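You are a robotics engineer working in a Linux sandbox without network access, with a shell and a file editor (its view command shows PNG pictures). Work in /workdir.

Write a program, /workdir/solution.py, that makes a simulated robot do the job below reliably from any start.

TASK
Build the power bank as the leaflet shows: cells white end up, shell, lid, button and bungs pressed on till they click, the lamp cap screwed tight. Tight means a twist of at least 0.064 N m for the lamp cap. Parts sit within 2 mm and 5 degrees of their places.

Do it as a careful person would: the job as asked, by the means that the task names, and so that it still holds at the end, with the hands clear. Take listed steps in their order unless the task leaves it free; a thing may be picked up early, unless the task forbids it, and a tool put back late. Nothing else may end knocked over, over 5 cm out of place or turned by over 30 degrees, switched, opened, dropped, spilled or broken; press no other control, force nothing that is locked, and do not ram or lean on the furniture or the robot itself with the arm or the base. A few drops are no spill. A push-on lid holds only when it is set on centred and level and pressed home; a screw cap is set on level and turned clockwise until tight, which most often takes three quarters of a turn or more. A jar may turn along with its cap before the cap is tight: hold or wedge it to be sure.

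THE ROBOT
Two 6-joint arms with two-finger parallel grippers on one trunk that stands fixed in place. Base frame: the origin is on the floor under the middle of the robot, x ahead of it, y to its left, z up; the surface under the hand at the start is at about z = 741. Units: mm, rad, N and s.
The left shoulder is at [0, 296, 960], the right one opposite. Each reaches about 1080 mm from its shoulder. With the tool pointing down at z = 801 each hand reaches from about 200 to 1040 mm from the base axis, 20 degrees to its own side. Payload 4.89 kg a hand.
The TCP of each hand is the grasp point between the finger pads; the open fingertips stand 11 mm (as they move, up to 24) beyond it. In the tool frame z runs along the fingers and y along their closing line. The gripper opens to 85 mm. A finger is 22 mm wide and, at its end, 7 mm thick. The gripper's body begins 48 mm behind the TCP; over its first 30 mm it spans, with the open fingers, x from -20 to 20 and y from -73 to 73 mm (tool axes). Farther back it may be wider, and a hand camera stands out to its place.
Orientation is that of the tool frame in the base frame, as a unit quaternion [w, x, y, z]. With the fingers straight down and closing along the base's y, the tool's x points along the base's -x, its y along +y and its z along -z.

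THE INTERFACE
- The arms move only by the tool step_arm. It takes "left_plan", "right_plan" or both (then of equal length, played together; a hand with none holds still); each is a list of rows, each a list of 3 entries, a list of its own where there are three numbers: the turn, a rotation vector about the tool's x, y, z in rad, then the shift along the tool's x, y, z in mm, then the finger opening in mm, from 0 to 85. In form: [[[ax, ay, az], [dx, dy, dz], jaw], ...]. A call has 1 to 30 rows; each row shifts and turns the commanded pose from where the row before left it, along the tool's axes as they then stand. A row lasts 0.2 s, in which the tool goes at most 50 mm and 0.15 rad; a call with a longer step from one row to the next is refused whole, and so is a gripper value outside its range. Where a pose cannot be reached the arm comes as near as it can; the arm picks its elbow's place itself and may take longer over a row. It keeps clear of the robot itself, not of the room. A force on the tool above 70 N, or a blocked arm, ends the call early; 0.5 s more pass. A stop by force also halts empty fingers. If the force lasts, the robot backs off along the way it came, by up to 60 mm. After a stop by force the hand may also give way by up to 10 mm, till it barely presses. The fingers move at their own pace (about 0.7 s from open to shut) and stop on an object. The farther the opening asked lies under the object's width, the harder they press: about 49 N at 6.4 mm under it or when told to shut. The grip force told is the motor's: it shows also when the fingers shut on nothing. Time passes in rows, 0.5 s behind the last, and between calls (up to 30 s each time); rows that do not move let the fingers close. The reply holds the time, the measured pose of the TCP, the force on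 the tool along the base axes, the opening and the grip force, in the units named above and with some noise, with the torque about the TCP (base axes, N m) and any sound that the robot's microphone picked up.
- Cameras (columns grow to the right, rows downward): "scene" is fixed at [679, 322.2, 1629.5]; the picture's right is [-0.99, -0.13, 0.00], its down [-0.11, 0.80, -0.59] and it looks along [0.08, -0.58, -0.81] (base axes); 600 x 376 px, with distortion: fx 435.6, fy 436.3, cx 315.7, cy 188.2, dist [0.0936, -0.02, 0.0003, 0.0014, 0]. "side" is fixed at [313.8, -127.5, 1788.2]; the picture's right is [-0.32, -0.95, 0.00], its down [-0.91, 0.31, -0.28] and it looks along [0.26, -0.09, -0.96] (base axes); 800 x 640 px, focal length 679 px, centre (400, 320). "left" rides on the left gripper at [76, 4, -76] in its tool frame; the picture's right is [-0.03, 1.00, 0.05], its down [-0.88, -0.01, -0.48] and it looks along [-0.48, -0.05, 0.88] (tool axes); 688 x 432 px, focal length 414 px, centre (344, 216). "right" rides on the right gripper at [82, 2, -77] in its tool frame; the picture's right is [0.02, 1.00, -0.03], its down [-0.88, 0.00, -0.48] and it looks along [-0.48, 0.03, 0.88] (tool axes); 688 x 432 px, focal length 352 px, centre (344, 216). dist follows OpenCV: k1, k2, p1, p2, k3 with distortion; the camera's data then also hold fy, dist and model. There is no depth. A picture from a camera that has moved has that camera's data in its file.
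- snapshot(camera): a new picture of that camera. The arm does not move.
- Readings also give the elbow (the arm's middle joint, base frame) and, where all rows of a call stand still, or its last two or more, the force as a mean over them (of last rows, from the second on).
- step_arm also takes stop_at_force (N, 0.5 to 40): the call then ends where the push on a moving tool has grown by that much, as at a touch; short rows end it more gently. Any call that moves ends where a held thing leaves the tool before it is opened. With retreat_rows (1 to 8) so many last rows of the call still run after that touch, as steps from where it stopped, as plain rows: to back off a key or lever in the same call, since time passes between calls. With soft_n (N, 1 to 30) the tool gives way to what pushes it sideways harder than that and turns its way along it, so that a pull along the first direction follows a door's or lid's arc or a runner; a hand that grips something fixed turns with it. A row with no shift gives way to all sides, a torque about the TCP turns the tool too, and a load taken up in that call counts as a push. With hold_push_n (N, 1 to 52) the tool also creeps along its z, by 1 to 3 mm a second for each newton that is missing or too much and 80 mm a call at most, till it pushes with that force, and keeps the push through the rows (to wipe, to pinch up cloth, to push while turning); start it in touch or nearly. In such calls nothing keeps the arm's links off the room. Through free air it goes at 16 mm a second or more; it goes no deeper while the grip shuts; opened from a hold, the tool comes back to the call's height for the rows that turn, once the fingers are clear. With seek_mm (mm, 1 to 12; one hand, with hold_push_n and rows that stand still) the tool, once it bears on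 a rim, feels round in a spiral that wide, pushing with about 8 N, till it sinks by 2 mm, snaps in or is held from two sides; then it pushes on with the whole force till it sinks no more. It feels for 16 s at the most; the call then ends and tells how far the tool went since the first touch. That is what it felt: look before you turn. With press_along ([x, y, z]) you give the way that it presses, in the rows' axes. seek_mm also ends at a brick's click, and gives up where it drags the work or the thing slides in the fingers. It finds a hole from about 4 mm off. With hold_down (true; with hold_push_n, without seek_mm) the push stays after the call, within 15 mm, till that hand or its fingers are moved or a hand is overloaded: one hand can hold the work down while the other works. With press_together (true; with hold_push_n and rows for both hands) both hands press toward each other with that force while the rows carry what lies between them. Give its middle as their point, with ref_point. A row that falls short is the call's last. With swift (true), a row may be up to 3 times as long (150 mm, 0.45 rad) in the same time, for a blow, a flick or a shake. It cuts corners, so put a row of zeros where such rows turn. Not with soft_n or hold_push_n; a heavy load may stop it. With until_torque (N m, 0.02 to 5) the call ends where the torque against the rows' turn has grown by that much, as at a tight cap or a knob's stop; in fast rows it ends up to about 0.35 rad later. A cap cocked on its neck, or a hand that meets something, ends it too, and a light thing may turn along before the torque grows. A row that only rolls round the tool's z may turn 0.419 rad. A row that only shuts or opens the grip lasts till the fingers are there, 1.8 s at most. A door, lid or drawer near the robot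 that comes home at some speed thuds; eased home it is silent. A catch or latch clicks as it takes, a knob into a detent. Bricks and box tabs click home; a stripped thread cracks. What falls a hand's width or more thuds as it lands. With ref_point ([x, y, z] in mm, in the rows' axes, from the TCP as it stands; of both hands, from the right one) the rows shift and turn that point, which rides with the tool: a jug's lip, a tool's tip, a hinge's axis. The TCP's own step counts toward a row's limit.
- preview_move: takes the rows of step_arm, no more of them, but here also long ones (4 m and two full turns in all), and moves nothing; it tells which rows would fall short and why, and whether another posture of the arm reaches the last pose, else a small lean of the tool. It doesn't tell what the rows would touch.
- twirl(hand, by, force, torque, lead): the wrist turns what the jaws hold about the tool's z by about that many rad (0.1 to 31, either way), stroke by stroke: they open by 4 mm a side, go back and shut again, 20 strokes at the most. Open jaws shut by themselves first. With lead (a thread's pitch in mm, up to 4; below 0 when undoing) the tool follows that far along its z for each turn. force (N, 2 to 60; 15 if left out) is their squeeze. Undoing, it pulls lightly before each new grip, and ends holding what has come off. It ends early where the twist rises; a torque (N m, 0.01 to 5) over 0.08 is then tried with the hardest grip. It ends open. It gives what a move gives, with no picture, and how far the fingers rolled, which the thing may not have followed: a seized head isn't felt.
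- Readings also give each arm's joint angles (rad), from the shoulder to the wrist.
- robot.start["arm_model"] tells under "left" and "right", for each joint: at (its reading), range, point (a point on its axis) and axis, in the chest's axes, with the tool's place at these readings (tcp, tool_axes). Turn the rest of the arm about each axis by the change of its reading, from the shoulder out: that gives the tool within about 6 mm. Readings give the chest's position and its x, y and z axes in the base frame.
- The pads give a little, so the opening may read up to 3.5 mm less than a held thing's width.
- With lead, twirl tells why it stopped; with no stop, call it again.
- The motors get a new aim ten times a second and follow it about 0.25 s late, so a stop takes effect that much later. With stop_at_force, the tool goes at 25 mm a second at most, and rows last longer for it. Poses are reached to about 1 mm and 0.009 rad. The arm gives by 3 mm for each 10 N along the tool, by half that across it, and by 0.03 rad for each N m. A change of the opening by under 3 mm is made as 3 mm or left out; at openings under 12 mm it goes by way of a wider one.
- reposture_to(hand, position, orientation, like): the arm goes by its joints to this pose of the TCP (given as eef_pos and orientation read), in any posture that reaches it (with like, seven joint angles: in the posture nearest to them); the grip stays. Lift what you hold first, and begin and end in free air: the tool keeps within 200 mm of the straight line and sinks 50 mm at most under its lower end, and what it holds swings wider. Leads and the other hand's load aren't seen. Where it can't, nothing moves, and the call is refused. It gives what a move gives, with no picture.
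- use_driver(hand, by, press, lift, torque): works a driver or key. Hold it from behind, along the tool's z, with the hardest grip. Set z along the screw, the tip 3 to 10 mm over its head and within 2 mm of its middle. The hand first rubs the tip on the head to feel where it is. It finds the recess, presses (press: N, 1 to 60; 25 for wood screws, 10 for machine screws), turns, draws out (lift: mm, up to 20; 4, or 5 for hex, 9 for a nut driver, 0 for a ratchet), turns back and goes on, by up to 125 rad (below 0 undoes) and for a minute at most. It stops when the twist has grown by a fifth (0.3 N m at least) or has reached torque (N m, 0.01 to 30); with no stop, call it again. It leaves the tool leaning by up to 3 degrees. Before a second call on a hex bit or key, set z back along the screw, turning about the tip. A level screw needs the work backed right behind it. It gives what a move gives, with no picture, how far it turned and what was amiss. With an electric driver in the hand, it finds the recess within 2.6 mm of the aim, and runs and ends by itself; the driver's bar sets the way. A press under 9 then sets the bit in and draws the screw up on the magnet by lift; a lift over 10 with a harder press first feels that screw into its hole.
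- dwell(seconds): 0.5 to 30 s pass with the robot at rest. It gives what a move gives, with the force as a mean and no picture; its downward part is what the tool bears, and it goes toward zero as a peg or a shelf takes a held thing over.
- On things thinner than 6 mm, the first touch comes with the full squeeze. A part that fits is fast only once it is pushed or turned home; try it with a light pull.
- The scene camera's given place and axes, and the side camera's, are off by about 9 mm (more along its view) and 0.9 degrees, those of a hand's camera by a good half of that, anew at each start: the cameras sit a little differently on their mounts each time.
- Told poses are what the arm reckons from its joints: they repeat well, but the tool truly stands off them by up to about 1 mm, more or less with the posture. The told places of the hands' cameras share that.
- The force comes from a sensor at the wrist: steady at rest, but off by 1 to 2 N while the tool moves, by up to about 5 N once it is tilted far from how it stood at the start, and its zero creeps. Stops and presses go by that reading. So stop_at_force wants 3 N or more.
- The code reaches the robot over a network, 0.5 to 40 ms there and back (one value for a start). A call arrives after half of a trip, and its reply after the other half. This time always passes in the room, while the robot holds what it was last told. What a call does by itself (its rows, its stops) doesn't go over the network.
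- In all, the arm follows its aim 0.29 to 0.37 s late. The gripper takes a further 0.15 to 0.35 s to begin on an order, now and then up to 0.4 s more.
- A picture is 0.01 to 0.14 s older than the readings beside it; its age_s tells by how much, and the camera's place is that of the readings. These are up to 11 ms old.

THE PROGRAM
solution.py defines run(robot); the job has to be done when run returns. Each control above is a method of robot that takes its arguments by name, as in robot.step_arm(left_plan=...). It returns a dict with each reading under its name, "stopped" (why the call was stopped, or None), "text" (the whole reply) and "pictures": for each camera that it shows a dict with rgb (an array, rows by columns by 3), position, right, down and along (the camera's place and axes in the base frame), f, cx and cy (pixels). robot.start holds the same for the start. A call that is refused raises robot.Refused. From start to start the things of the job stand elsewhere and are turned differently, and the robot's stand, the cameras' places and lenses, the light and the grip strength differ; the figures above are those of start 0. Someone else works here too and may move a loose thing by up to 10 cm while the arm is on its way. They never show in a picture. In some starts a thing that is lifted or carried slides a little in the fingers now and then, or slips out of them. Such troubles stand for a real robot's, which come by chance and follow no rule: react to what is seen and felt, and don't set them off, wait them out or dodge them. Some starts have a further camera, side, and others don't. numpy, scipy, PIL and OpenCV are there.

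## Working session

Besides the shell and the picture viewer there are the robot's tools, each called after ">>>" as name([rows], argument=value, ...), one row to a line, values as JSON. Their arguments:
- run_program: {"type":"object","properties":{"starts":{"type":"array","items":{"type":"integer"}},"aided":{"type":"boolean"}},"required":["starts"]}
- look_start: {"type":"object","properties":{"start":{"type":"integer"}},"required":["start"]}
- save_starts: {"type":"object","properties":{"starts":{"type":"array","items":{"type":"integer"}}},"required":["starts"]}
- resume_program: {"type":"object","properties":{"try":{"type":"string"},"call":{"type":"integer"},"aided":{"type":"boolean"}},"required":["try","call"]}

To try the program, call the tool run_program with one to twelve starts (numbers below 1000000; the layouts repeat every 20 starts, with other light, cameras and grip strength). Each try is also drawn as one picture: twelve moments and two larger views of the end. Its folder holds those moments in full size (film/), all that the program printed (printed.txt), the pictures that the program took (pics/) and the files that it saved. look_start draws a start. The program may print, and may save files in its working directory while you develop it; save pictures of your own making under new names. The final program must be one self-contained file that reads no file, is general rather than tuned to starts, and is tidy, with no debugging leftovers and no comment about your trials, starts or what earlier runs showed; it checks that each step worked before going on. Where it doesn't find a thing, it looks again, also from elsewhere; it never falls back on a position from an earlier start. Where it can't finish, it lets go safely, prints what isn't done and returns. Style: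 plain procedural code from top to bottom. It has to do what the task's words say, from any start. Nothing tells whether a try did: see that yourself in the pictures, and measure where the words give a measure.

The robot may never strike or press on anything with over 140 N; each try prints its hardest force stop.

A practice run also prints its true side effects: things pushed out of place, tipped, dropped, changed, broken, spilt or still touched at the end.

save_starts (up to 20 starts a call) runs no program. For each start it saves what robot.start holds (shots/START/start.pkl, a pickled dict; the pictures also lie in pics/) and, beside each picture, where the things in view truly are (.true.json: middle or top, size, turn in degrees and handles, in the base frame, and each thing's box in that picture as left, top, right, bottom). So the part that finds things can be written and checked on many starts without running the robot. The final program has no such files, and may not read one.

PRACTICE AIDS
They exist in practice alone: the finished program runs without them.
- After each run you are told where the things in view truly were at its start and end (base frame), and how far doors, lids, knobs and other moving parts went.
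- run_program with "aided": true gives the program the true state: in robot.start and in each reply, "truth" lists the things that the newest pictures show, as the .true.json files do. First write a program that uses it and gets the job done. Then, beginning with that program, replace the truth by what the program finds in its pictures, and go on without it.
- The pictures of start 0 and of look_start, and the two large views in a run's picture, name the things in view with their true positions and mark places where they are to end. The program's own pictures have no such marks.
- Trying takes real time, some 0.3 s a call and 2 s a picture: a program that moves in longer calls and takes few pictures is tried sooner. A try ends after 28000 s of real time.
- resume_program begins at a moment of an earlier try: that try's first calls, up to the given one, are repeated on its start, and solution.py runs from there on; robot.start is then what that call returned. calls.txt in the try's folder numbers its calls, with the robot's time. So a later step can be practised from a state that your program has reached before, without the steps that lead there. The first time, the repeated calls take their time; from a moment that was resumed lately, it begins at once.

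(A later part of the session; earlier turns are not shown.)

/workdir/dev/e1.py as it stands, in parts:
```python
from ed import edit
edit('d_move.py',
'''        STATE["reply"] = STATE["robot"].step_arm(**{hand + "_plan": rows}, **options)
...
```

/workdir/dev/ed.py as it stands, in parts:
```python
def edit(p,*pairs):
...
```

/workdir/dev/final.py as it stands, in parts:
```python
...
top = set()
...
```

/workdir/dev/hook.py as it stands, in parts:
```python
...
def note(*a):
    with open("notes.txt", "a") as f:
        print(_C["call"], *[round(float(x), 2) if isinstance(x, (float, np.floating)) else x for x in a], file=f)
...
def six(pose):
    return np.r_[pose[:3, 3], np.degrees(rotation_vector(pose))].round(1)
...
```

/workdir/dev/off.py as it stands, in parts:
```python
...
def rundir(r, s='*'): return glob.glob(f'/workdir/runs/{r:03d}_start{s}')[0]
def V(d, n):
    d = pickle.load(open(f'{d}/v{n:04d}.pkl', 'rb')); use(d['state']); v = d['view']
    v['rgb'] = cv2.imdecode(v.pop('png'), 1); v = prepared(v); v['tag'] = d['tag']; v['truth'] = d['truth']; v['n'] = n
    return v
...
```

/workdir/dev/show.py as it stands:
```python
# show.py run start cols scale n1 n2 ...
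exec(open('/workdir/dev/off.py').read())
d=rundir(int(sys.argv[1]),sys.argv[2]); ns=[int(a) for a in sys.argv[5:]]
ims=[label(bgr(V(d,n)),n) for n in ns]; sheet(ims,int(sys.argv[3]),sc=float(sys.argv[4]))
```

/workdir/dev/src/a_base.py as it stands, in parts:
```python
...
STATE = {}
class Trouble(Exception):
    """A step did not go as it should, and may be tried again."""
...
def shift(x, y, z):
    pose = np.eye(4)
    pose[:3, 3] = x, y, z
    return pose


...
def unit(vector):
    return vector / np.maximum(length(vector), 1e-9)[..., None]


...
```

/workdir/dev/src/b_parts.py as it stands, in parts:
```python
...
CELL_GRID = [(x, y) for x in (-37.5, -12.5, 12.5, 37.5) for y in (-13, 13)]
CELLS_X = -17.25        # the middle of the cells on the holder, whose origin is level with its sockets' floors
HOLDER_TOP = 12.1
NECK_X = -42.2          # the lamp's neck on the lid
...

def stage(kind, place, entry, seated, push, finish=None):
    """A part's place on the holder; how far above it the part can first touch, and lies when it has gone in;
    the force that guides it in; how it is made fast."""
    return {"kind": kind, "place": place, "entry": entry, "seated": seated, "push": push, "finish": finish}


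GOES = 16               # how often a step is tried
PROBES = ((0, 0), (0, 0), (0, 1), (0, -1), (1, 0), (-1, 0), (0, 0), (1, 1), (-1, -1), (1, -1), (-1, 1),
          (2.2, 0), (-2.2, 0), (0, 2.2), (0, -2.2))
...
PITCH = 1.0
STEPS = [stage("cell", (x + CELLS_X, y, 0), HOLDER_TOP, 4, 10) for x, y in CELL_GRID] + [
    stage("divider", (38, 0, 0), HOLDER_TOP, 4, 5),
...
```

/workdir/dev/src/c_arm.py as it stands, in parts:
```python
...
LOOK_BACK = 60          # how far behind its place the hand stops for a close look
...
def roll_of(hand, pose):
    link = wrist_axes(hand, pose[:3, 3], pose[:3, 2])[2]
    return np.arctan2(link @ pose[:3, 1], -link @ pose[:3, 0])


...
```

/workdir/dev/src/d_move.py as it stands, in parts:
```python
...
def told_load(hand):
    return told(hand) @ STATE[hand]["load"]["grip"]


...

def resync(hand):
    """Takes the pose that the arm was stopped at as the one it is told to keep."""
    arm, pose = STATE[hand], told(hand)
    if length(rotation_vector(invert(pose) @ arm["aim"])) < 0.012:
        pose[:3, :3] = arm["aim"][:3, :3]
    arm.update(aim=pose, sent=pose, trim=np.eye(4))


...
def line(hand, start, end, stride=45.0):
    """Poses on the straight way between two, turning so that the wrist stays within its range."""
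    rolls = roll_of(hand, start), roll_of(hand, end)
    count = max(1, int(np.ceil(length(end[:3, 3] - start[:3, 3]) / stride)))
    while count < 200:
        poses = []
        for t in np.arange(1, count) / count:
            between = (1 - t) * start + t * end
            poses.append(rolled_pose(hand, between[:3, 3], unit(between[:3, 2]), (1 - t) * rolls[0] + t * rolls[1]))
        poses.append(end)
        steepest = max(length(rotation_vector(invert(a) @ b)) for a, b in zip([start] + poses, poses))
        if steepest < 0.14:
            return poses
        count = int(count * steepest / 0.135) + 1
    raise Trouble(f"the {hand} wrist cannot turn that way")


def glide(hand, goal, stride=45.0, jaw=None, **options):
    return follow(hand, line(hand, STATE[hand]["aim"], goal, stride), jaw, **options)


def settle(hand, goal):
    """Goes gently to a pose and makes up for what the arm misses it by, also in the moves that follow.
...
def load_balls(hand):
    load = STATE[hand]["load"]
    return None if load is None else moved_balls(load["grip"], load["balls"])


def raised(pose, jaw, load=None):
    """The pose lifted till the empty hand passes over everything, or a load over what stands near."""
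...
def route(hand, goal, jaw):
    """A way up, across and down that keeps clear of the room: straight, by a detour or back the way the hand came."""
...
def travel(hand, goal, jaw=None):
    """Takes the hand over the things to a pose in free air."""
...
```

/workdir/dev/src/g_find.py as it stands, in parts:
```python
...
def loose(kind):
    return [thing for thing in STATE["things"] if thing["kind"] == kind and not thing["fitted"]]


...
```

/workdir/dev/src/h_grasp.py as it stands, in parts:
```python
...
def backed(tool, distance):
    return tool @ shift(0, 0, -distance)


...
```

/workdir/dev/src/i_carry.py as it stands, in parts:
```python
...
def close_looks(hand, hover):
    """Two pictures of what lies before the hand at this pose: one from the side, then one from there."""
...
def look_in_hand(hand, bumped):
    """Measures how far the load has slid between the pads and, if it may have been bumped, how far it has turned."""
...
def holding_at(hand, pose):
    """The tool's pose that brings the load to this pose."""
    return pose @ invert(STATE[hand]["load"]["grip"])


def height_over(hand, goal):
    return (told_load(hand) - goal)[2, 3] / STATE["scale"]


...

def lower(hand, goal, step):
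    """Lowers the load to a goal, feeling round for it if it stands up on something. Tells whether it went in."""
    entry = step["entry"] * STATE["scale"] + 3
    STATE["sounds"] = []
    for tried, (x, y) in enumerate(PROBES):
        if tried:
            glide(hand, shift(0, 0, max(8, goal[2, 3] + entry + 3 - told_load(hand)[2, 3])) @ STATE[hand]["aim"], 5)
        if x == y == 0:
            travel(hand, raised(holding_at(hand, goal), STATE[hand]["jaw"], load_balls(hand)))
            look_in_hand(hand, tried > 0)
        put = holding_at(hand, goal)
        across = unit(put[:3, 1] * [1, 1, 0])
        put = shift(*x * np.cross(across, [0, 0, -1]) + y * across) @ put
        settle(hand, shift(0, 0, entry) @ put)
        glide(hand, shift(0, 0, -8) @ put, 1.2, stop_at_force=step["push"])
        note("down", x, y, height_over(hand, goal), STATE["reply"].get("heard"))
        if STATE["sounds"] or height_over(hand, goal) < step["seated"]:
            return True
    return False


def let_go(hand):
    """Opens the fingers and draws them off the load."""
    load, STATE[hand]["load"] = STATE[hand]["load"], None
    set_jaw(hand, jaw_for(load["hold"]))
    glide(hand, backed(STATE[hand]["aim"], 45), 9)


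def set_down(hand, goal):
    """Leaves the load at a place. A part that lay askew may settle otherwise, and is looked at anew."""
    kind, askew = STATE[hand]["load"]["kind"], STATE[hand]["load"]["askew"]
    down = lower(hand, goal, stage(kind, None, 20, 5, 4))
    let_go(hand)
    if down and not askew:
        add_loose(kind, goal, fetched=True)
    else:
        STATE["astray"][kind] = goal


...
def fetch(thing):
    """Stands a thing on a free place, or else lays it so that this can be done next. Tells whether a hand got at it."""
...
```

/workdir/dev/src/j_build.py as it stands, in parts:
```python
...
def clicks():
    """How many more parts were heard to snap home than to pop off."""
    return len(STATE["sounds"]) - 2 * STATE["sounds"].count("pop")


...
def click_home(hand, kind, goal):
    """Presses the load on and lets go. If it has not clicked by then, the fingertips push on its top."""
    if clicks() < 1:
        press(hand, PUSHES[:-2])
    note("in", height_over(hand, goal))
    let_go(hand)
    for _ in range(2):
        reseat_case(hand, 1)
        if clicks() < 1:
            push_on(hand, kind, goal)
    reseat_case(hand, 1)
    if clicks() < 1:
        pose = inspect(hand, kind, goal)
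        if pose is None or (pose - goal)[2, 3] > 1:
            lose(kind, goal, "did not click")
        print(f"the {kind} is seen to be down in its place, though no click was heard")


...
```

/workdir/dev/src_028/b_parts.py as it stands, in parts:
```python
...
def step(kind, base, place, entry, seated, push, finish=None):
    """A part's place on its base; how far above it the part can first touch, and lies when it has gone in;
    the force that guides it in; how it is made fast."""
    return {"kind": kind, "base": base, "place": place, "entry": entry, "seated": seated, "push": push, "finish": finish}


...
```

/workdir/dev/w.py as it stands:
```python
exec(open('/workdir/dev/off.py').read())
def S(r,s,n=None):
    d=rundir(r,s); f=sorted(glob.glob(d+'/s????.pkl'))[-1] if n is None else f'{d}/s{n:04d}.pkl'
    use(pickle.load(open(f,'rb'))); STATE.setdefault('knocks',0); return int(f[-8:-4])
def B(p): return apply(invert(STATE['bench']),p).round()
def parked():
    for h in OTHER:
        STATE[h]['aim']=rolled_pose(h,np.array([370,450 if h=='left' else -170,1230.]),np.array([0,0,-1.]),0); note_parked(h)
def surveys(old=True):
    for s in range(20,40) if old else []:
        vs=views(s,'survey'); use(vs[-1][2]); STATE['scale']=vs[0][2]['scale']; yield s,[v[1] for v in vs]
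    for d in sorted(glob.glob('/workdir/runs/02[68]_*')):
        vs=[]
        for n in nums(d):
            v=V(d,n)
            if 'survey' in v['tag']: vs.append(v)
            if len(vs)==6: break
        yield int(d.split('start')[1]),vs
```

```bash
cd /workdir/dev; python3 - <<'E'
from ed import edit
edit('i_carry.py',('def lower(hand, goal, step):','def let_go(hand):'),'''def lower(hand, goal, step):
    """Lowers the load to a goal, feeling round for it if it stands up on something. Tells whether it went in.

    The shell is not lifted back through its first gate, as it might drag the spacer along.
    """
    gates = [gate * STATE["scale"] + 3 for gate in step["gates"]]
    STATE["sounds"] = []
    for tried, (x, y) in enumerate(PROBES):
        if tried:
            glide(hand, shift(0, 0, max(8, gates[0] + 3 - (told_load(hand) - goal)[2, 3])) @ STATE[hand]["aim"], 5)
        if x == y == 0:
            if len(gates) == len(step["gates"]):
                travel(hand, raised(holding_at(hand, goal), STATE[hand]["jaw"], load_balls(hand)))
            look_in_hand(hand, tried > 0)
        put = holding_at(hand, goal)
        across = unit(put[:3, 1] * [1, 1, 0])
        put = shift(*x * np.cross(across, [0, 0, -1]) + y * across) @ put
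        for gate, end in zip(gates, gates[1:] + [-8]):
            settle(hand, shift(0, 0, gate) @ put)
            if glide(hand, shift(0, 0, end) @ put, 1.2, stop_at_force=step["push"]):
                break
            gates = gates[-1:]
        note("down", x, y, height_over(hand, goal), STATE["reply"].get("heard"))
        if STATE["sounds"] or height_over(hand, goal) < step["seated"]:
            return True
    return False


''','stage(kind, None, 20, 5, 4)','stage(kind, None, [20], 5, 4)')
E
grep -n "def let_go" src/i_carry.py; cat ed.py
```

```text
157:def let_go(hand):
def edit(p,*pairs):
    s=open('/workdir/dev/src/'+p).read()
    for a,b in zip(pairs[::2],pairs[1::2]):
        if isinstance(a,tuple):
            i=s.index(a[0]); j=s.index(a[1],i) if a[1] else len(s); s=s[:i]+b+s[j:]
        else:
            assert s.count(a)==1,(a,s.count(a)); s=s.replace(a,b)
    open('/workdir/dev/src/'+p,'w').write(s)
```

```bash
cd /workdir/dev; python3 - <<'E'
from ed import edit
edit('b_parts.py',('def stage(kind','GOES = 16'),'''def stage(kind, place, gates, seated, push, finish=None):
    """A part's place on the holder; how far above it the part has to be well aimed, and lies when it has gone in;
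    the force that guides it in; how it is made fast."""
    return {"kind": kind, "place": place, "gates": gates, "seated": seated, "push": push, "finish": finish}


''',('STEPS = [stage',None),'''STEPS = [stage("cell", (x + CELLS_X, y, 0), [HOLDER_TOP], 4, 10) for x, y in CELL_GRID] + [
    stage("divider", (38, 0, 0), [HOLDER_TOP], 4, 5),
    stage("board", (56, 0, 0), [HOLDER_TOP], 4, 8),
    stage("spacer", (CELLS_X, 0, 57), [8], 2.5, 8),
    stage("plate", (CELLS_X, 0, 67), [6], 2.5, 6),
    stage("shell", (0, 0, 0), [74, 17], 4, 10, "click"),
    stage("lid", (0.2, 0, 74), [6], 3.5, 8, "click"),
    stage("button", (4.7, 0, 86), [4.5], 2.8, 4, "click"),
    stage("cap", (NECK_X + 0.3, 0, 89.5), [1.5], 1, 3, "screw"),
    stage("bung", (56, -12, 81.7), [5], 7, 4, "click"),
    stage("bung", (56, 12, 81.7), [5], 7, 4, "click")]


''')
edit('j_build.py','''    """Presses the load on and lets go. If it has not clicked by then, the fingertips push on its top."""
    if clicks() < 1:
''','''    """Presses the load on and lets go. If it has not clicked by then, the fingertips push on its top."""
    if clicks() < 1 and kind != "shell":        # held fast as it clicks, the shell would jerk the holder up
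''')
E
grep -n '"entry"' src/*.py; tail -c 200 src/b_parts.py | cat -A | tail -4; python3 final.py; ./build.sh hook.py
```

```text
    stage("bung", (56, -12, 81.7), [5], 7, 4, "click"),$
    stage("bung", (56, 12, 81.7), [5], 7, 4, "click")]$
$
$
unused top: {'run'}
1968 lines
```

>>> run_program(starts=[209,164,187,162,208,212,213,214], aided=true)

```text
start 209: the program ran to its end; ended at 1179 s after 656 calls; force stops 0; side effects: none; picture: runs/058_start209/film.png
truly, at the start (base frame, mm): purple cell middle [526.0, 116.0, 779.0], turned -6.0 degrees; purple cell middle [672.0, -9.0, 779.0], turned -26.0 degrees; purple cell middle [521.0, 3.0, 783.0], turned 7.0 degrees; purple cell middle [559.0, 19.0, 783.0], turned 172.0 degrees; purple cell middle [537.0, -34.0, 783.0], turned 117.0 degrees; purple cell middle [575.0, -17.0, 783.0], turned -79.0 degrees; purple cell middle [496.0, -246.0, 779.0], turned 127.0 degrees; purple cell middle [561.0, -148.0, 779.0], turned -15.0 degrees; fibre divider middle [774.0, -43.0, 781.0], turned -71.0 degrees; charging board middle [789.0, -84.0, 787.0], turned -71.0 degrees; cell spacer middle [760.0, -345.0, 765.0], turned 92.0 degrees; contact plate middle [752.0, 60.0, 752.0], turned -115.0 degrees; case shell middle [757.0, -501.0, 786.0], turned -101.0 degrees; case lid middle [558.0, -409.0, 755.0], turned -40.0 degrees; lamp cap middle [845.0, -569.0, 754.0], turned 161.0 degrees; button cap middle [561.0, -255.0, 751.0], turned 115.0 degrees
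truly, at the end (base frame, mm): purple cell middle [648.0, -209.0, 791.0], turned -101.0 degrees; purple cell middle [622.0, -206.0, 791.0], turned 29.0 degrees; purple cell middle [618.0, -255.0, 791.0], turned 32.0 degrees; purple cell middle [620.0, -231.0, 791.0], turned -163.0 degrees; purple cell middle [644.0, -258.0, 791.0], turned 37.0 degrees; purple cell middle [646.0, -234.0, 791.0], turned -158.0 degrees; purple cell middle [650.0, -184.0, 791.0], turned 122.0 degrees; purple cell middle [624.0, -181.0, 791.0], turned -20.0 degrees; fibre divider middle [629.0, -275.0, 789.0], turned 86.0 degrees; charging board middle [628.0, -292.0, 795.0], turned 85.0 degrees; cell spacer middle [634.0, -220.0, 823.0], turned -95.0 degrees; contact plate middle [634.0, -219.0, 830.0], turned -95.0 degrees; case shell middle [633.0, -237.0, 798.0], turned 85.0 degrees; case lid middle [633.0, -237.0, 841.0], turned -95.0 degrees; lamp cap middle [636.0, -195.0, 852.0], turned 100.0 degrees; button cap middle [632.0, -242.0, 849.0], turned 117.0 degrees
the power bank is built

start 164: the program ran to its end; ended at 1220 s after 650 calls; force stops 0; side effects: none; picture: runs/058_start164/film.png
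truly, at the start (base frame, mm): purple cell middle [702.0, 195.0, 765.0], turned 48.0 degrees; purple cell middle [816.0, 47.0, 765.0], turned 61.0 degrees; purple cell middle [553.0, 37.0, 769.0], turned 29.0 degrees; purple cell middle [748.0, 104.0, 765.0], turned -115.0 degrees; purple cell middle [543.0, -3.0, 769.0], turned 179.0 degrees; purple cell middle [584.0, -13.0, 769.0], turned -139.0 degrees; purple cell middle [585.0, -202.0, 765.0], turned 175.0 degrees; purple cell middle [748.0, -178.0, 765.0], turned -99.0 degrees; fibre divider middle [710.0, 27.0, 768.0], turned -90.0 degrees; charging board middle [710.0, -18.0, 773.0], turned -90.0 degrees; cell spacer middle [540.0, -275.0, 740.0], turned -4.0 degrees; contact plate middle [820.0, -119.0, 747.0], turned 80.0 degrees; case shell middle [800.0, -462.0, 773.0], turned -97.0 degrees; case lid middle [860.0, 145.0, 740.0], turned 17.0 degrees; lamp cap middle [632.0, -356.0, 740.0], turned -64.0 degrees; button cap middle [578.0, -551.0, 737.0], turned -121.0 degrees
truly, at the end (base frame, mm): purple cell middle [671.0, -172.0, 777.0], turned 105.0 degrees; purple cell middle [696.0, -198.0, 777.0], turned -16.0 degrees; purple cell middle [673.0, -121.0, 777.0], turned 11.0 degrees; purple cell middle [672.0, -146.0, 777.0], turned -57.0 degrees; purple cell middle [700.0, -122.0, 777.0], turned 146.0 degrees; purple cell middle [698.0, -148.0, 777.0], turned 144.0 degrees; purple cell middle [698.0, -173.0, 777.0], turned 113.0 degrees; purple cell middle [670.0, -197.0, 777.0], turned -26.0 degrees; fibre divider middle [682.0, -216.0, 776.0], turned -92.0 degrees; charging board middle [681.0, -237.0, 781.0], turned -93.0 degrees; cell spacer middle [685.0, -160.0, 810.0], turned 88.0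 degrees; contact plate middle [685.0, -160.0, 818.0], turned 88.0 degrees; case shell middle [684.0, -177.0, 785.0], turned 87.0 degrees; case lid middle [684.0, -177.0, 829.0], turned -92.0 degrees; lamp cap middle [686.0, -135.0, 840.0], turned -27.0 degrees; button cap middle [684.0, -182.0, 837.0], turned -24.0 degrees
the power bank is built

start 187: the program ran to its end; ended at 887 s after 380 calls; force stops 0; side effects: none; picture: runs/058_start187/film.png
truly, at the start (base frame, mm): purple cell middle [646.0, -33.0, 769.0], turned -105.0 degrees; purple cell middle [632.0, -104.0, 773.0], turned 138.0 degrees; purple cell middle [587.0, -132.0, 773.0], turned -158.0 degrees; purple cell middle [624.0, -141.0, 773.0], turned 52.0 degrees; purple cell middle [579.0, -168.0, 773.0], turned -146.0 degrees; purple cell middle [617.0, -177.0, 773.0], turned 5.0 degrees; purple cell middle [571.0, -205.0, 773.0], turned 114.0 degrees; purple cell middle [519.0, -297.0, 769.0], turned 156.0 degrees; fibre divider middle [708.0, -198.0, 772.0], turned -100.0 degrees; charging board middle [701.0, -238.0, 777.0], turned -100.0 degrees; cell spacer middle [436.0, -190.0, 747.0], turned -80.0 degrees; contact plate middle [714.0, -420.0, 754.0], turned -99.0 degrees; case shell middle [610.0, -655.0, 776.0], turned -97.0 degrees; case lid middle [381.0, -343.0, 747.0], turned -153.0 degrees; lamp cap middle [613.0, -526.0, 746.0], turned -144.0 degrees; button cap middle [696.0, -421.0, 744.0], turned -121.0 degrees
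truly, at the end (base frame, mm): purple cell middle [617.0, -333.0, 781.0], turned -127.0 degrees; purple cell middle [591.0, -352.0, 781.0], turned 26.0 degrees; purple cell middle [614.0, -355.0, 781.0], turned 138.0 degrees; purple cell middle [370.0, -272.0, 748.0], turned -67.0 degrees; purple cell middle [611.0, -379.0, 781.0], turned 147.0 degrees; purple cell middle [587.0, -376.0, 781.0], turned -108.0 degrees; purple cell middle [585.0, -399.0, 781.0], turned 2.0 degrees; purple cell middle [594.0, -330.0, 781.0], turned 148.0 degrees; fibre divider middle [708.0, -198.0, 772.0], turned -100.0 degrees; charging board middle [701.0, -238.0, 777.0], turned -100.0 degrees; cell spacer middle [436.0, -190.0, 747.0], turned -80.0 degrees; contact plate middle [714.0, -420.0, 754.0], turned -99.0 degrees; case shell middle [610.0, -655.0, 776.0], turned -97.0 degrees; case lid middle [381.0, -344.0, 747.0], turned -153.0 degrees; lamp cap middle [613.0, -526.0, 746.0], turned -144.0 degrees; button cap middle [696.0, -421.0, 744.0], turned -121.0 degrees
the cell slipped out of the fingers
the left wrist cannot turn that way
the left wrist cannot turn that way
the left wrist cannot turn that way
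the left wrist cannot turn that way
the left wrist cannot turn that way
the left wrist cannot turn that way
the left wrist cannot turn that way
the left wrist cannot turn that way
the left wrist cannot turn that way
the left wrist cannot turn that way
the left wrist cannot turn that way
the left wrist cannot turn that way
the left wrist cannot turn that way
the left wrist cannot turn that way
the left wrist cannot turn that way
the cell could not be fitted
not fitted: cell, divider, board, spacer, plate, shell, lid, button, cap, bung, bung

start 162: the program ran to its end; ended at 1303 s after 702 calls; force stops 0; side effects: none; picture: runs/058_start162/film.png
truly, at the start (base frame, mm): purple cell middle [574.0, 101.0, 772.0], turned 142.0 degrees; purple cell middle [677.0, 184.0, 776.0], turned 118.0 degrees; purple cell middle [648.0, 135.0, 776.0], turned -17.0 degrees; purple cell middle [687.0, 146.0, 776.0], turned -154.0 degrees; purple cell middle [658.0, 98.0, 776.0], turned -134.0 degrees; purple cell middle [697.0, 108.0, 776.0], turned 89.0 degrees; purple cell middle [619.0, -91.0, 772.0], turned 101.0 degrees; purple cell middle [675.0, -190.0, 772.0], turned -136.0 degrees; fibre divider middle [787.0, 94.0, 774.0], turned -88.0 degrees; charging board middle [788.0, 51.0, 779.0], turned -88.0 degrees; cell spacer middle [576.0, -326.0, 748.0], turned -63.0 degrees; contact plate middle [868.0, -96.0, 754.0], turned -93.0 degrees; case shell middle [949.0, -378.0, 767.0], turned -8.0 degrees; case lid middle [530.0, -3.0, 748.0], turned -12.0 degrees; lamp cap middle [579.0, -108.0, 747.0], turned -122.0 degrees; button cap middle [680.0, -470.0, 745.0], turned 65.0 degrees
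truly, at the end (base frame, mm): purple cell middle [744.0, -44.0, 783.0], turned 122.0 degrees; purple cell middle [748.0, -68.0, 783.0], turned 37.0 degrees; purple cell middle [728.0, -97.0, 783.0], turned 22.0 degrees; purple cell middle [732.0, -121.0, 783.0], turned -115.0 degrees; purple cell middle [752.0, -93.0, 783.0], turned 159.0 degrees; purple cell middle [756.0, -117.0, 783.0], turned 24.0 degrees; purple cell middle [720.0, -49.0, 783.0], turned 110.0 degrees; purple cell middle [724.0, -73.0, 783.0], turned -52.0 degrees; fibre divider middle [746.0, -136.0, 782.0], turned -81.0 degrees; charging board middle [749.0, -151.0, 787.0], turned -81.0 degrees; cell spacer middle [738.0, -83.0, 815.0], turned 99.0 degrees; contact plate middle [737.0, -83.0, 822.0], turned -81.0 degrees; case shell middle [740.0, -100.0, 791.0], turned 99.0 degrees; case lid middle [740.0, -100.0, 832.0], turned -81.0 degrees; lamp cap middle [734.0, -59.0, 843.0], turned 64.0 degrees; button cap middle [741.0, -104.0, 841.0], turned 114.0 degrees
the spacer is not where it was seen
the power bank is built

start 208: the program ran to its end; ended at 1529 s after 779 calls; force stops 0; side effects: none; picture: runs/058_start208/film.png
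truly, at the start (base frame, mm): purple cell middle [492.0, 132.0, 769.0], turned -62.0 degrees; purple cell middle [727.0, 173.0, 773.0], turned -170.0 degrees; purple cell middle [687.0, 136.0, 773.0], turned 14.0 degrees; purple cell middle [727.0, 136.0, 773.0], turned -81.0 degrees; purple cell middle [687.0, 99.0, 773.0], turned -151.0 degrees; purple cell middle [726.0, 98.0, 773.0], turned 125.0 degrees; purple cell middle [668.0, -6.0, 769.0], turned -156.0 degrees; purple cell middle [671.0, -143.0, 769.0], turned -123.0 degrees; fibre divider middle [850.0, 47.0, 772.0], turned -113.0 degrees; charging board middle [834.0, 9.0, 777.0], turned -113.0 degrees; cell spacer middle [846.0, -138.0, 756.0], turned 95.0 degrees; contact plate middle [831.0, 161.0, 744.0], turned 166.0 degrees; case shell middle [938.0, -462.0, 765.0], turned 121.0 degrees; case lid middle [769.0, -329.0, 747.0], turned -171.0 degrees; lamp cap middle [655.0, -320.0, 746.0], turned 13.0 degrees; button cap middle [597.0, -186.0, 744.0], turned -101.0 degrees
truly, at the end (base frame, mm): purple cell middle [769.0, -101.0, 781.0], turned -99.0 degrees; purple cell middle [770.0, -125.0, 781.0], turned 117.0 degrees; purple cell middle [746.0, -149.0, 781.0], turned 60.0 degrees; purple cell middle [770.0, -149.0, 781.0], turned -154.0 degrees; purple cell middle [747.0, -173.0, 781.0], turned -89.0 degrees; purple cell middle [770.0, -172.0, 781.0], turned 52.0 degrees; purple cell middle [746.0, -125.0, 781.0], turned -95.0 degrees; purple cell middle [745.0, -102.0, 781.0], turned -122.0 degrees; fibre divider middle [758.0, -188.0, 779.0], turned -89.0 degrees; charging board middle [759.0, -206.0, 784.0], turned -89.0 degrees; cell spacer middle [758.0, -137.0, 811.0], turned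 91.0 degrees; contact plate middle [758.0, -137.0, 818.0], turned -88.0 degrees; case shell middle [758.0, -154.0, 788.0], turned -89.0 degrees; case lid middle [758.0, -154.0, 828.0], turned -89.0 degrees; lamp cap middle [758.0, -114.0, 838.0], turned -93.0 degrees; button cap middle [758.0, -158.0, 836.0], turned -93.0 degrees
the plate slipped out of the fingers
the shell slipped out of the fingers
the power bank is built

start 212: the program ran to its end; ended at 1604 s after 868 calls; force stops 0; side effects: none; picture: runs/058_start212/film.png
truly, at the start (base frame, mm): purple cell middle [535.0, 304.0, 768.0], turned -86.0 degrees; purple cell middle [667.0, 212.0, 772.0], turned -154.0 degrees; purple cell middle [615.0, 195.0, 772.0], turned 65.0 degrees; purple cell middle [651.0, 178.0, 772.0], turned -90.0 degrees; purple cell middle [599.0, 160.0, 772.0], turned -54.0 degrees; purple cell middle [635.0, 143.0, 772.0], turned -135.0 degrees; purple cell middle [633.0, -82.0, 768.0], turned -30.0 degrees; purple cell middle [788.0, 77.0, 768.0], turned 114.0 degrees; fibre divider middle [765.0, 165.0, 770.0], turned -66.0 degrees; charging board middle [782.0, 127.0, 775.0], turned -66.0 degrees; cell spacer middle [831.0, -25.0, 755.0], turned -77.0 degrees; contact plate middle [612.0, 13.0, 742.0], turned -12.0 degrees; case shell middle [863.0, -176.0, 763.0], turned 90.0 degrees; case lid middle [482.0, -150.0, 745.0], turned 66.0 degrees; lamp cap middle [759.0, -109.0, 744.0], turned -175.0 degrees; button cap middle [752.0, -226.0, 742.0], turned 70.0 degrees
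truly, at the end (base frame, mm): purple cell middle [686.0, 38.0, 779.0], turned -105.0 degrees; purple cell middle [720.0, -4.0, 779.0], turned 140.0 degrees; purple cell middle [696.0, -9.0, 779.0], turned 121.0 degrees; purple cell middle [691.0, 14.0, 779.0], turned -17.0 degrees; purple cell middle [701.0, -32.0, 779.0], turned 18.0 degrees; purple cell middle [715.0, 19.0, 779.0], turned 162.0 degrees; purple cell middle [710.0, 43.0, 779.0], turned -34.0 degrees; purple cell middle [725.0, -27.0, 779.0], turned 66.0 degrees; fibre divider middle [715.0, -45.0, 778.0], turned -78.0 degrees; charging board middle [720.0, -66.0, 783.0], turned 102.0 degrees; cell spacer middle [706.0, 6.0, 810.0], turned -78.0 degrees; contact plate middle [705.0, 5.0, 817.0], turned 101.0 degrees; case shell middle [709.0, -12.0, 786.0], turned 102.0 degrees; case lid middle [709.0, -12.0, 827.0], turned -78.0 degrees; lamp cap middle [701.0, 28.0, 838.0], turned -137.0 degrees; button cap middle [710.0, -16.0, 835.0], turned 84.0 degrees
the bung is no longer between the fingers
the bung could not be reached, as the fingers met something
the power bank is built

start 213: the program ran to its end; ended at 1576 s after 862 calls; force stops 0; side effects: none; picture: runs/058_start213/film.png
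truly, at the start (base frame, mm): purple cell middle [563.0, 159.0, 784.0], turned -113.0 degrees; purple cell middle [694.0, 278.0, 788.0], turned 154.0 degrees; purple cell middle [666.0, 222.0, 788.0], turned -88.0 degrees; purple cell middle [709.0, 237.0, 788.0], turned 28.0 degrees; purple cell middle [681.0, 181.0, 788.0], turned 132.0 degrees; purple cell middle [724.0, 197.0, 788.0], turned -99.0 degrees; purple cell middle [696.0, 141.0, 788.0], turned -103.0 degrees; purple cell middle [858.0, 111.0, 784.0], turned 76.0 degrees; fibre divider middle [800.0, 222.0, 787.0], turned -71.0 degrees; charging board middle [816.0, 178.0, 793.0], turned -71.0 degrees; cell spacer middle [872.0, 368.0, 758.0], turned -177.0 degrees; contact plate middle [909.0, -5.0, 765.0], turned -53.0 degrees; case shell middle [1078.0, -283.0, 779.0], turned -144.0 degrees; case lid middle [901.0, -337.0, 758.0], turned -101.0 degrees; lamp cap middle [930.0, -155.0, 757.0], turned 45.0 degrees; button cap middle [740.0, -88.0, 754.0], turned -153.0 degrees
truly, at the end (base frame, mm): purple cell middle [752.0, 50.0, 797.0], turned -130.0 degrees; purple cell middle [792.0, 4.0, 797.0], turned 77.0 degrees; purple cell middle [780.0, 56.0, 797.0], turned -136.0 degrees; purple cell middle [798.0, -22.0, 797.0], turned -50.0 degrees; purple cell middle [759.0, 25.0, 797.0], turned 175.0 degrees; purple cell middle [770.0, -28.0, 797.0], turned -41.0 degrees; purple cell middle [786.0, 31.0, 797.0], turned -165.0 degrees; purple cell middle [764.0, -2.0, 797.0], turned 149.0 degrees; fibre divider middle [788.0, -42.0, 795.0], turned -77.0 degrees; charging board middle [793.0, -65.0, 801.0], turned -77.0 degrees; cell spacer middle [775.0, 14.0, 832.0], turned -77.0 degrees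; contact plate middle [775.0, 15.0, 840.0], turned -77.0 degrees; case shell middle [779.0, -4.0, 805.0], turned -77.0 degrees; case lid middle [779.0, -4.0, 851.0], turned -77.0 degrees; lamp cap middle [769.0, 40.0, 863.0], turned 165.0 degrees; button cap middle [781.0, -9.0, 860.0], turned -154.0 degrees
the cell slipped out of the fingers
the spacer slipped out of the fingers
the plate slipped out of the fingers
the power bank is built

start 214: the program ran to its end; ended at 1189 s after 630 calls; force stops 0; side effects: none; picture: runs/058_start214/film.png
truly, at the start (base frame, mm): purple cell middle [506.0, -43.0, 781.0], turned -19.0 degrees; purple cell middle [696.0, 41.0, 785.0], turned 97.0 degrees; purple cell middle [649.0, 8.0, 785.0], turned -153.0 degrees; purple cell middle [690.0, 2.0, 785.0], turned 63.0 degrees; purple cell middle [643.0, -31.0, 785.0], turned 108.0 degrees; purple cell middle [684.0, -37.0, 785.0], turned 41.0 degrees; purple cell middle [638.0, -70.0, 785.0], turned -119.0 degrees; purple cell middle [576.0, -282.0, 781.0], turned 89.0 degrees; fibre divider middle [815.0, -174.0, 784.0], turned -121.0 degrees; charging board middle [793.0, -211.0, 789.0], turned -121.0 degrees; cell spacer middle [832.0, -1.0, 757.0], turned -94.0 degrees; contact plate middle [788.0, -328.0, 764.0], turned -81.0 degrees; case shell middle [779.0, -570.0, 776.0], turned -12.0 degrees; case lid middle [642.0, -537.0, 758.0], turned -96.0 degrees; lamp cap middle [526.0, -420.0, 757.0], turned -85.0 degrees; button cap middle [561.0, -446.0, 754.0], turned 93.0 degrees
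truly, at the end (base frame, mm): purple cell middle [689.0, -226.0, 793.0], turned -61.0 degrees; purple cell middle [660.0, -244.0, 793.0], turned 146.0 degrees; purple cell middle [679.0, -274.0, 793.0], turned 120.0 degrees; purple cell middle [684.0, -250.0, 793.0], turned -23.0 degrees; purple cell middle [650.0, -293.0, 793.0], turned 156.0 degrees; purple cell middle [655.0, -269.0, 793.0], turned 105.0 degrees; purple cell middle [674.0, -298.0, 793.0], turned 169.0 degrees; purple cell middle [665.0, -221.0, 793.0], turned 92.0 degrees; fibre divider middle [658.0, -313.0, 792.0], turned -102.0 degrees; charging board middle [655.0, -330.0, 797.0], turned -102.0 degrees; cell spacer middle [669.0, -259.0, 825.0], turned -102.0 degrees; contact plate middle [669.0, -259.0, 832.0], turned 78.0 degrees; case shell middle [666.0, -276.0, 800.0], turned 78.0 degrees; case lid middle [666.0, -276.0, 842.0], turned -102.0 degrees; lamp cap middle [674.0, -236.0, 853.0], turned -152.0 degrees; button cap middle [665.0, -281.0, 851.0], turned 122.0 degrees
the power bank is built
```

```bash
cd /workdir/dev; cd ../runs; awk '$1>=325' 058_start187/notes.txt | cut -c1-150 | head -30; tail -8 058_start187/log.txt | cut -c1-200; for d in 058_*; do awk '/ shell (right|left)/{s=""} / down /{s=s" "int($5)} / press /{s=s" p"$3} /SEEN shell/{print s}' $d/notes.txt; done; awk '/SEEN cap/{p=1} p' 058_start212/notes.txt | grep -v examined | cut -c1-150
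```

```text
326 sighting cell 0.87 [ -79.28 -240.74   10.  ]
335 ends -0.07 0.0 shares 0.91 0.93
335 examined cell 0.88 0.92 [ -94.2 -214.7    9.1] 89.97
335 ends -0.07 0.0 shares 0.9 0.93
335 examined cell 0.43 0.92 [ -94.3 -214.7    9.1] 90.05
337 free 96 [0.36 0.36 0.38 0.39]
338 TROUBLE Trouble('the left wrist cannot turn that way') None None
340 free 96 [0.36 0.36 0.37 0.4 ]
341 TROUBLE Trouble('the left wrist cannot turn that way') None None
343 free 96 [0.36 0.36 0.37 0.39]
344 TROUBLE Trouble('the left wrist cannot turn that way') None None
346 free 96 [0.37 0.37 0.38 0.4 ]
347 TROUBLE Trouble('the left wrist cannot turn that way') None None
349 free 96 [0.37 0.37 0.37 0.4 ]
350 TROUBLE Trouble('the left wrist cannot turn that way') None None
352 free 96 [0.36 0.36 0.38 0.4 ]
353 TROUBLE Trouble('the left wrist cannot turn that way') None None
355 free 96 [0.36 0.36 0.38 0.4 ]
356 TROUBLE Trouble('the left wrist cannot turn that way') None None
358 free 96 [0.37 0.37 0.38 0.4 ]
359 TROUBLE Trouble('the left wrist cannot turn that way') None None
361 free 96 [0.38 0.38 0.38 0.4 ]
362 TROUBLE Trouble('the left wrist cannot turn that way') None None
364 free 96 [0.36 0.36 0.37 0.4 ]
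365 TROUBLE Trouble('the left wrist cannot turn that way') None None
367 free 96 [0.37 0.37 0.38 0.4 ]
368 TROUBLE Trouble('the left wrist cannot turn that way') None None
370 free 96 [0.37 0.37 0.38 0.4 ]
371 TROUBLE Trouble('the left wrist cannot turn that way') None None
373 free 96 [0.36 0.36 0.39 0.4 ]
369 step_ r  822.7 [422.1, -307.4, 1077.2] F [0.1, -0.4, -0.2] M [0.05, 0.02, 0.0] o 84.8 0.1 
371 step_ r  836.4 [369.2, -168.1, 1230.1] F [-0.1, -1.3, 0.2] M [0.17, 0.0, 0.03] o 84.8 0.0 
372 step_ r  839.8 [422.2, -307.0, 1077.0] F [-0.3, -0.4, 0.2] M [0.07, -0.05, -0.02] o 84.8 0.2 
374 step_ r  853.4 [369.2, -168.3, 1230.3] F [-0.1, -1.3, 0.3] M [0.18, 0.01, 0.0] o 84.8 0.1 
375 step_ r  856.8 [422.4, -307.0, 1077.5] F [-0.2, -0.7, 0.3] M [0.09, -0.02, -0.01] o 84.8 0.0 
377 step_ r  870.4 [369.6, -167.9, 1229.8] F [0.1, -0.5, 0.5] M [0.08, 0.01, 0.02] o 84.8 0.0 
378 step_ r  873.8 [422.0, -306.9, 1077.5] F [0.0, -0.2, 0.4] M [0.03, 0.0, 0.0] o 84.8 0.1 
380 step_ r  887.0 [369.4, -167.7, 1230.7] F [-0.2, -0.7, 0.5] M [0.09, -0.02, 0.01] o 84.8 0.0 
 1 p14 p22 p3
 0 p14 p22 p28 p3
 0 p14 p22 p3
 0 p14 p22 p3
 0 p14 p22 p28 p3
 0 p14 p22 p28 p34 p3
 1 p14 p22 p3
617 SEEN cap 0.88 [ 0.2  0.  -1.   0.   0.   0.6]
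627 twirl 4.49 the twist at the wrist rose to the torque asked for []
632 SEEN cap 0.95 [ 0.2  0.2 -1.3  0.   0.  -0.1]
636 bung right 0 0 cost 1.91 share 1.0 [-0.   0.1  0.2  0.   0.  -5. ] z 0.14
647 last look 0.0
649 TROUBLE Trouble('the bung is no longer between the fingers') None None
656 sighting bung 0.82 [ 161.73 -100.59    8.  ]
664 sighting bung 0.63 [ 161.18 -101.95    8.28]
668 bung right 0 3 cost 3.15 share 1.0 [0.2 1.6 0.4 0.  0.  8.9] z 0.33
680 TROUBLE Trouble('the bung could not be reached, as the fingers met something') None None
687 sighting bung 1.0 [159.76 -76.83   8.38]
696 sighting bung 0.88 [159.76 -76.76   8.  ]
698 free 48 [-0. -0. -0.  0.]
702 bung right 0.25 -3 cost 8.0 share 0.96 [ 0.1 -0.1  0.2  0.   0.   1.1] z 0.2
713 last look 1.0
714 grip 0.03 [-1.0, 0.2, 0.0]
717 in hand 0.9 1.0 [ 0. -0.  0.  0.] 
721 down 0 0 -0.0 None
728 bung right 0 0 cost 2.08 share 1.0 [-0.7  0.8  0.   0.   0.   0.1] z 0.0
733 last look 0.87
734 grip 0.03 [0.5, -0.2, 0.1]
737 in hand 0.73 1.0 [-0.  0.  1.  0.] 
740 down 0 0 0.25 None
741 press 14 [0.2, -0.8, 14.4] [-0.1 -0.5 -0.4] []
742 press 22 [0.4, -0.7, 21.8] [ 0.2 -0.1  0.1] []
743 press 28 [-0.1, -0.4, 28.0] [ 0.3  0.1 -0.1] []
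744 press 34 [1.1, -0.5, 34.4] [-0.2  0.  -1.6] ['snap']
745 press 3 [1.4, 0.2, 4.0] [0.2 0.3 0.4] ['snap']
745 in -1.43
751 SEEN bung 0.94 [ 0.2 -0.3  0.6  0.   0.  -0.5]
753 free 144 [-0. -0. -0. -0.]
757 bung right 0 -3 cost 4.24 share 0.77 [-0.3 -0.6  0.2 -1.2  0.  -1.3] z 5.2
763 grip -0.3 [0.3, 0.6, 0.0]
766 in hand 0.59 0.94 [-0.  -0.   0.9 -0. ] 
770 down 0 0 0.17 None
779 sighting bung 0.81 [ -78.66 -201.77    8.  ]
788 sighting bung 0.68 [ -79.2  -203.25    8.38]
790 free 144 [0.18 0.18 0.19 0.19]
795 bung left 1.0 3 cost 18.15 share 0.82 [-0.2 -0.4 -0.7 -1.1 -0.4 -1.5] z 5.76
806 grip -0.3 [3.0, -4.8, -0.1]
809 in hand 0.64 0.64 [2. 0. 0. 0.] SLID
812 down 0 0 -0.6 None
822 sighting bung 0.91 [-119.18 -208.87    8.36]
831 sighting bung 0.85 [-119.2  -208.82    8.  ]
835 bung right 0 0 cost 2.17 share 1.0 [-0.1  0.2  0.3  0.   0.  -3.3] z 0.26
846 last look 1.0
847 grip 0.03 [-0.3, -0.1, -0.8]
850 in hand 1.0 0.82 [-0.  -0.   1.1 -0. ] 
857 down 0 0 0.41 None
858 press 14 [-0.4, 1.4, 14.2] [ 0.2  0.  -0.3] []
859 press 22 [-1.3, -1.1, 21.5] [ 0.3  0.3 -0.2] []
860 press 28 [0.4, -1.4, 27.4] [-0.2 -0.4 -1.1] ['snap']
861 press 3 [-1.1, 0.0, 3.2] [0.3 0.3 0.2] ['snap']
861 in -1.05
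867 SEEN bung 0.88 [-0.1 -0.  -0.   0.   0.   0.2]
```

```bash
cd /workdir/dev; cat > g10.py <<'E'
exec(open('/workdir/dev/w.py').read())
d=rundir(58,187); v=V(d,337); parked()
look_at=lambda *a,**k: v; take_turn=lambda h: None
t=loose('cell')[0]
def pick_up(thing,way):
    print(way['hand'],way['cost'],way['hold']['tilt'],six(way['take']),way['take'][:3,2])
    h=way['hand']; hover=backed(way['take'],LOOK_BACK)
    close_looks(h,hover)
    raise SystemExit
def travel(h,goal,jaw=None):
    print('travel',six(goal),roll_of(h,STATE[h]['aim']),roll_of(h,goal)); r=route(h,goal,85); STATE[h]['aim']=goal; print(len(r))
snap=lambda h: None
fetch(t)
E
python3 g10.py 2>&1 | tail -22; awk '$1>=640 && $1<=649 || $1>=674 && $1<=680' ../runs/058_start212/log.txt | cut -c1-170; python3 show.py 58 212 2 0.8 636 647 668 683
```

```text
  free 96 [0.36 0.36 0.38 0.39]
left 15.03363134681219 -0.45 [ 348.4 -287.5  766.7  -25.6  153.4   27. ] [ 0.31  0.38 -0.87]
travel [ 329.6 -310.4  818.9  -25.6  153.4   27. ] -2.681467015141974e-18 -1.571752088074474
Traceback (most recent call last):
  File "/workdir/dev/g10.py", line 13, in <module>
    fetch(t)
    ~~~~~^^^
  File "<string>", line 1735, in fetch
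  File "/workdir/dev/g10.py", line 8, in pick_up
    close_looks(h,hover)
    ~~~~~~~~~~~^^^^^^^^^
  File "<string>", line 1509, in close_looks
  File "/workdir/dev/g10.py", line 11, in travel
    print('travel',six(goal),roll_of(h,STATE[h]['aim']),roll_of(h,goal)); r=route(h,goal,85); STATE[h]['aim']=goal; print(len(r))
                                                                            ~~~~~^^^^^^^^^^^
  File "<string>", line 557, in route
  File "<string>", line 497, in line
Trouble: the left wrist cannot turn that way
640 step_ r  1141.2 [586.2, -123.8, 798.3] F [0.4, 0.5, -0.6] M [-0.06, 0.04, 0.02] o 23.1 0.1 
641 step_ r  1142.1 [587.1, -123.0, 798.6] F [-0.2, 0.4, -0.6] M [-0.04, -0.04, 0.02] o 23.1 0.1 
642 step_ r  1142.9 [585.7, -123.8, 798.3] F [0.3, -0.4, -0.9] M [0.06, 0.04, 0.0] o 23.1 0.1 
643 step_ r  1143.7 [586.9, -123.1, 798.5] F [-0.5, 0.6, 0.1] M [-0.08, -0.08, -0.01] o 23.1 0.1 
644 step_ r  1144.6 [586.8, -123.1, 798.4] F [-0.2, 0.7, 0.1] M [-0.08, -0.02, 0.0] o 23.1 0.1 
645 step_ r  1145.4 [585.9, -122.8, 798.4] F [0.5, 0.7, 0.3] M [-0.09, 0.07, 0.0] o 23.1 0.1 
646 step_ r {'stop_at_force': 6} 1147.7 [586.2, -123.5, 768.4] F [-0.4, 0.9, 0.3] M [-0.11, -0.06, 0.01] o 23.1 0.0 
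648 step_ r  1148.6 [586.2, -123.5, 768.6] F [-0.6, 0.9, 0.3] M [-0.12, -0.09, 0.02] o 23.1 0.0 
649 step_ r  1150.6 [585.7, -123.7, 829.0] F [0.6, 0.5, -0.6] M [-0.07, 0.07, 0.0] o 23.1 0.1 
674 step_ r  1201.1 [665.8, -181.0, 799.0] F [0.7, -0.3, -0.2] M [0.05, 0.1, -0.01] o 23.1 0.0 
675 step_ r  1202.0 [665.6, -179.8, 797.9] F [-0.4, 0.4, -0.5] M [-0.05, -0.08, 0.02] o 23.1 0.0 
676 step_ r  1202.8 [666.7, -179.8, 798.7] F [-0.1, 0.0, -1.0] M [0.02, -0.05, 0.02] o 23.1 0.1 
677 step_ r  1203.6 [665.7, -180.8, 798.8] F [0.2, -0.2, 0.1] M [0.04, 0.01, 0.0] o 23.1 0.0 
678 step_ r {'stop_at_force': 6} 1206.2 [666.4, -180.6, 771.7] F [-0.1, 0.0, 0.2] M [0.0, 0.0, -0.01] o 23.1 0.0 stopped in row 8 (right hand): the force on the tool chan
679 step_ r  1207.1 [666.4, -180.6, 771.6] F [-0.1, 0.0, -0.6] M [0.01, -0.01, -0.01] o 23.1 0.0 
680 step_ r  1209.1 [665.5, -180.8, 827.9] F [0.0, -0.3, -0.6] M [0.08, 0.0, 0.0] o 23.1 0.1 
```

View /workdir/dev/v.png

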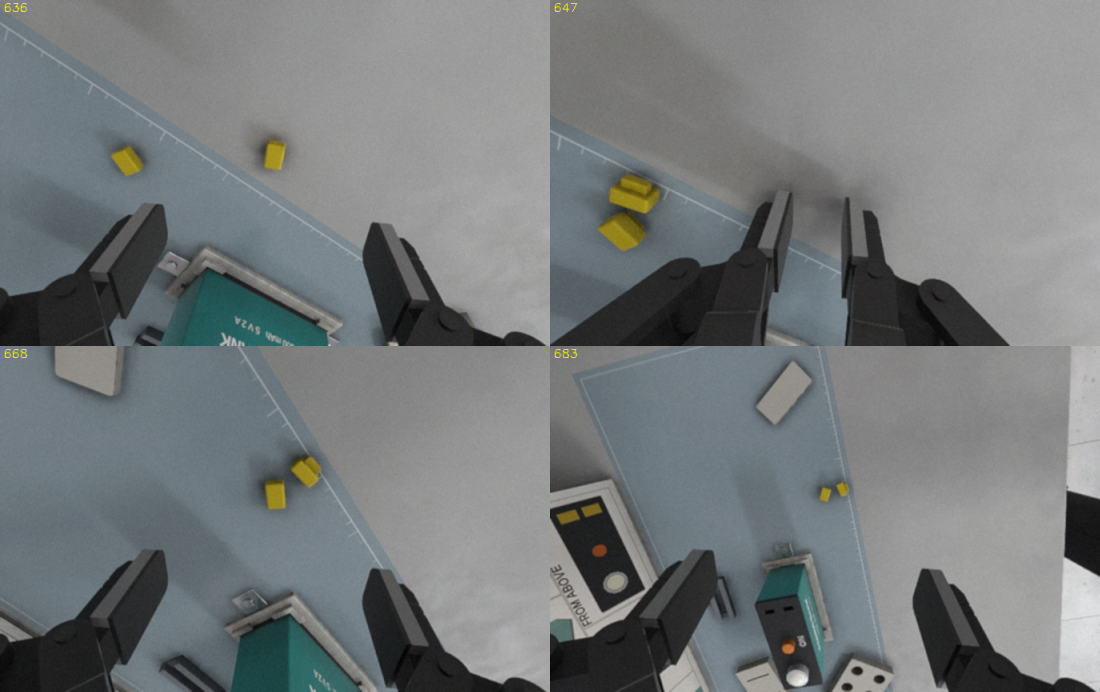

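```bash
cd /workdir/dev; python3 - <<'E'
from ed import edit
edit('d_move.py','    while count < 200:\n','    for _ in range(8):\n',
'''            return poses
        count = int(count * steepest / 0.135) + 1
    raise Trouble(f"the {hand} wrist cannot turn that way")
''','''            break
        count = min(200, int(count * steepest / 0.135) + 1)
    return poses
''','''        resync(hand)
    raise Trouble(f"the {hand} hand did not get''','''        resync(hand)
    STATE[hand]["shy"] += 6
    raise Trouble(f"the {hand} hand did not get''')
E
time python3 g10.py 2>&1 | tail -8; ls ../runs/058_start187/s0*.pkl | xargs -n1 basename | tr '\n' ' '
```

```text
    close_looks(h,hover)
    ~~~~~~~~~~~^^^^^^^^^
  File "<string>", line 1510, in close_looks
  File "/workdir/dev/g10.py", line 11, in travel
    print('travel',six(goal),roll_of(h,STATE[h]['aim']),roll_of(h,goal)); r=route(h,goal,85); STATE[h]['aim']=goal; print(len(r))
                                                                            ~~~~~^^^^^^^^^^^
  File "<string>", line 564, in route
Trouble: no free way for the left hand
s0053.pkl s0082.pkl s0111.pkl s0145.pkl s0157.pkl s0207.pkl s0237.pkl s0270.pkl s0298.pkl s0320.pkl s0338.pkl s0341.pkl s0344.pkl s0347.pkl s0350.pkl s0353.pkl s0356.pkl s0359.pkl s0362.pkl s0365.pkl s0368.pkl s0371.pkl s0374.pkl s0377.pkl 
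real	0m14.414s
user	0m13.775s
sys	0m0.154s
```

```bash
cd /workdir/dev; cat >> g10.py <<'E'
E
sed -i 's/^fetch(t)$/for shy in (0,6,12,18,24,30):\n    STATE["left"]["shy"]=shy; parked()\n    try: print(shy,fetch(t))\n    except Trouble as e: print(shy,e)/' g10.py; time python3 g10.py 2>&1 | tail -22
```

```text
  free 96 [0.36 0.36 0.38 0.39]
left 21.03363134681219 -0.45 [ 348.4 -287.5  766.7  -25.6  153.4   27. ] [ 0.31  0.38 -0.87]
travel [ 329.6 -310.4  818.9  -25.6  153.4   27. ] -2.681467015141974e-18 -1.571752088074474
6 no free way for the left hand
  free 96 [0.36 0.36 0.38 0.39]
left 27.03363134681219 -0.45 [ 348.4 -287.5  766.7  -25.6  153.4   27. ] [ 0.31  0.38 -0.87]
travel [ 329.6 -310.4  818.9  -25.6  153.4   27. ] -2.681467015141974e-18 -1.571752088074474
12 no free way for the left hand
  free 96 [0.36 0.36 0.38 0.39]
left 33.03363134681219 -0.45 [ 348.4 -287.5  766.7  -25.6  153.4   27. ] [ 0.31  0.38 -0.87]
travel [ 329.6 -310.4  818.9  -25.6  153.4   27. ] -2.681467015141974e-18 -1.571752088074474
18 no free way for the left hand
  free 96 [0.36 0.36 0.38 0.39]
left 39.03363134681219 -0.45 [ 348.4 -287.5  766.7  -25.6  153.4   27. ] [ 0.31  0.38 -0.87]
travel [ 329.6 -310.4  818.9  -25.6  153.4   27. ] -2.681467015141974e-18 -1.571752088074474
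24 no free way for the left hand
  free 96 [0.36 0.36 0.38 0.39]
right 7.046588585648673 0 [ 369.9 -272.9  761.4 -100.1 -149.6    0. ] [-0. -0. -1.]
travel [ 369.9 -272.9  884.6   10.8 -179.7    0. ] -2.063372020964565e-17 -0.07837096940331922
14
travel [ 369.9 -272.9  821.4 -100.1 -149.6    0. ] -0.07837096940331922 1.2216290305953708
16
real	1m38.947s
user	1m33.056s
sys	0m0.221s
```

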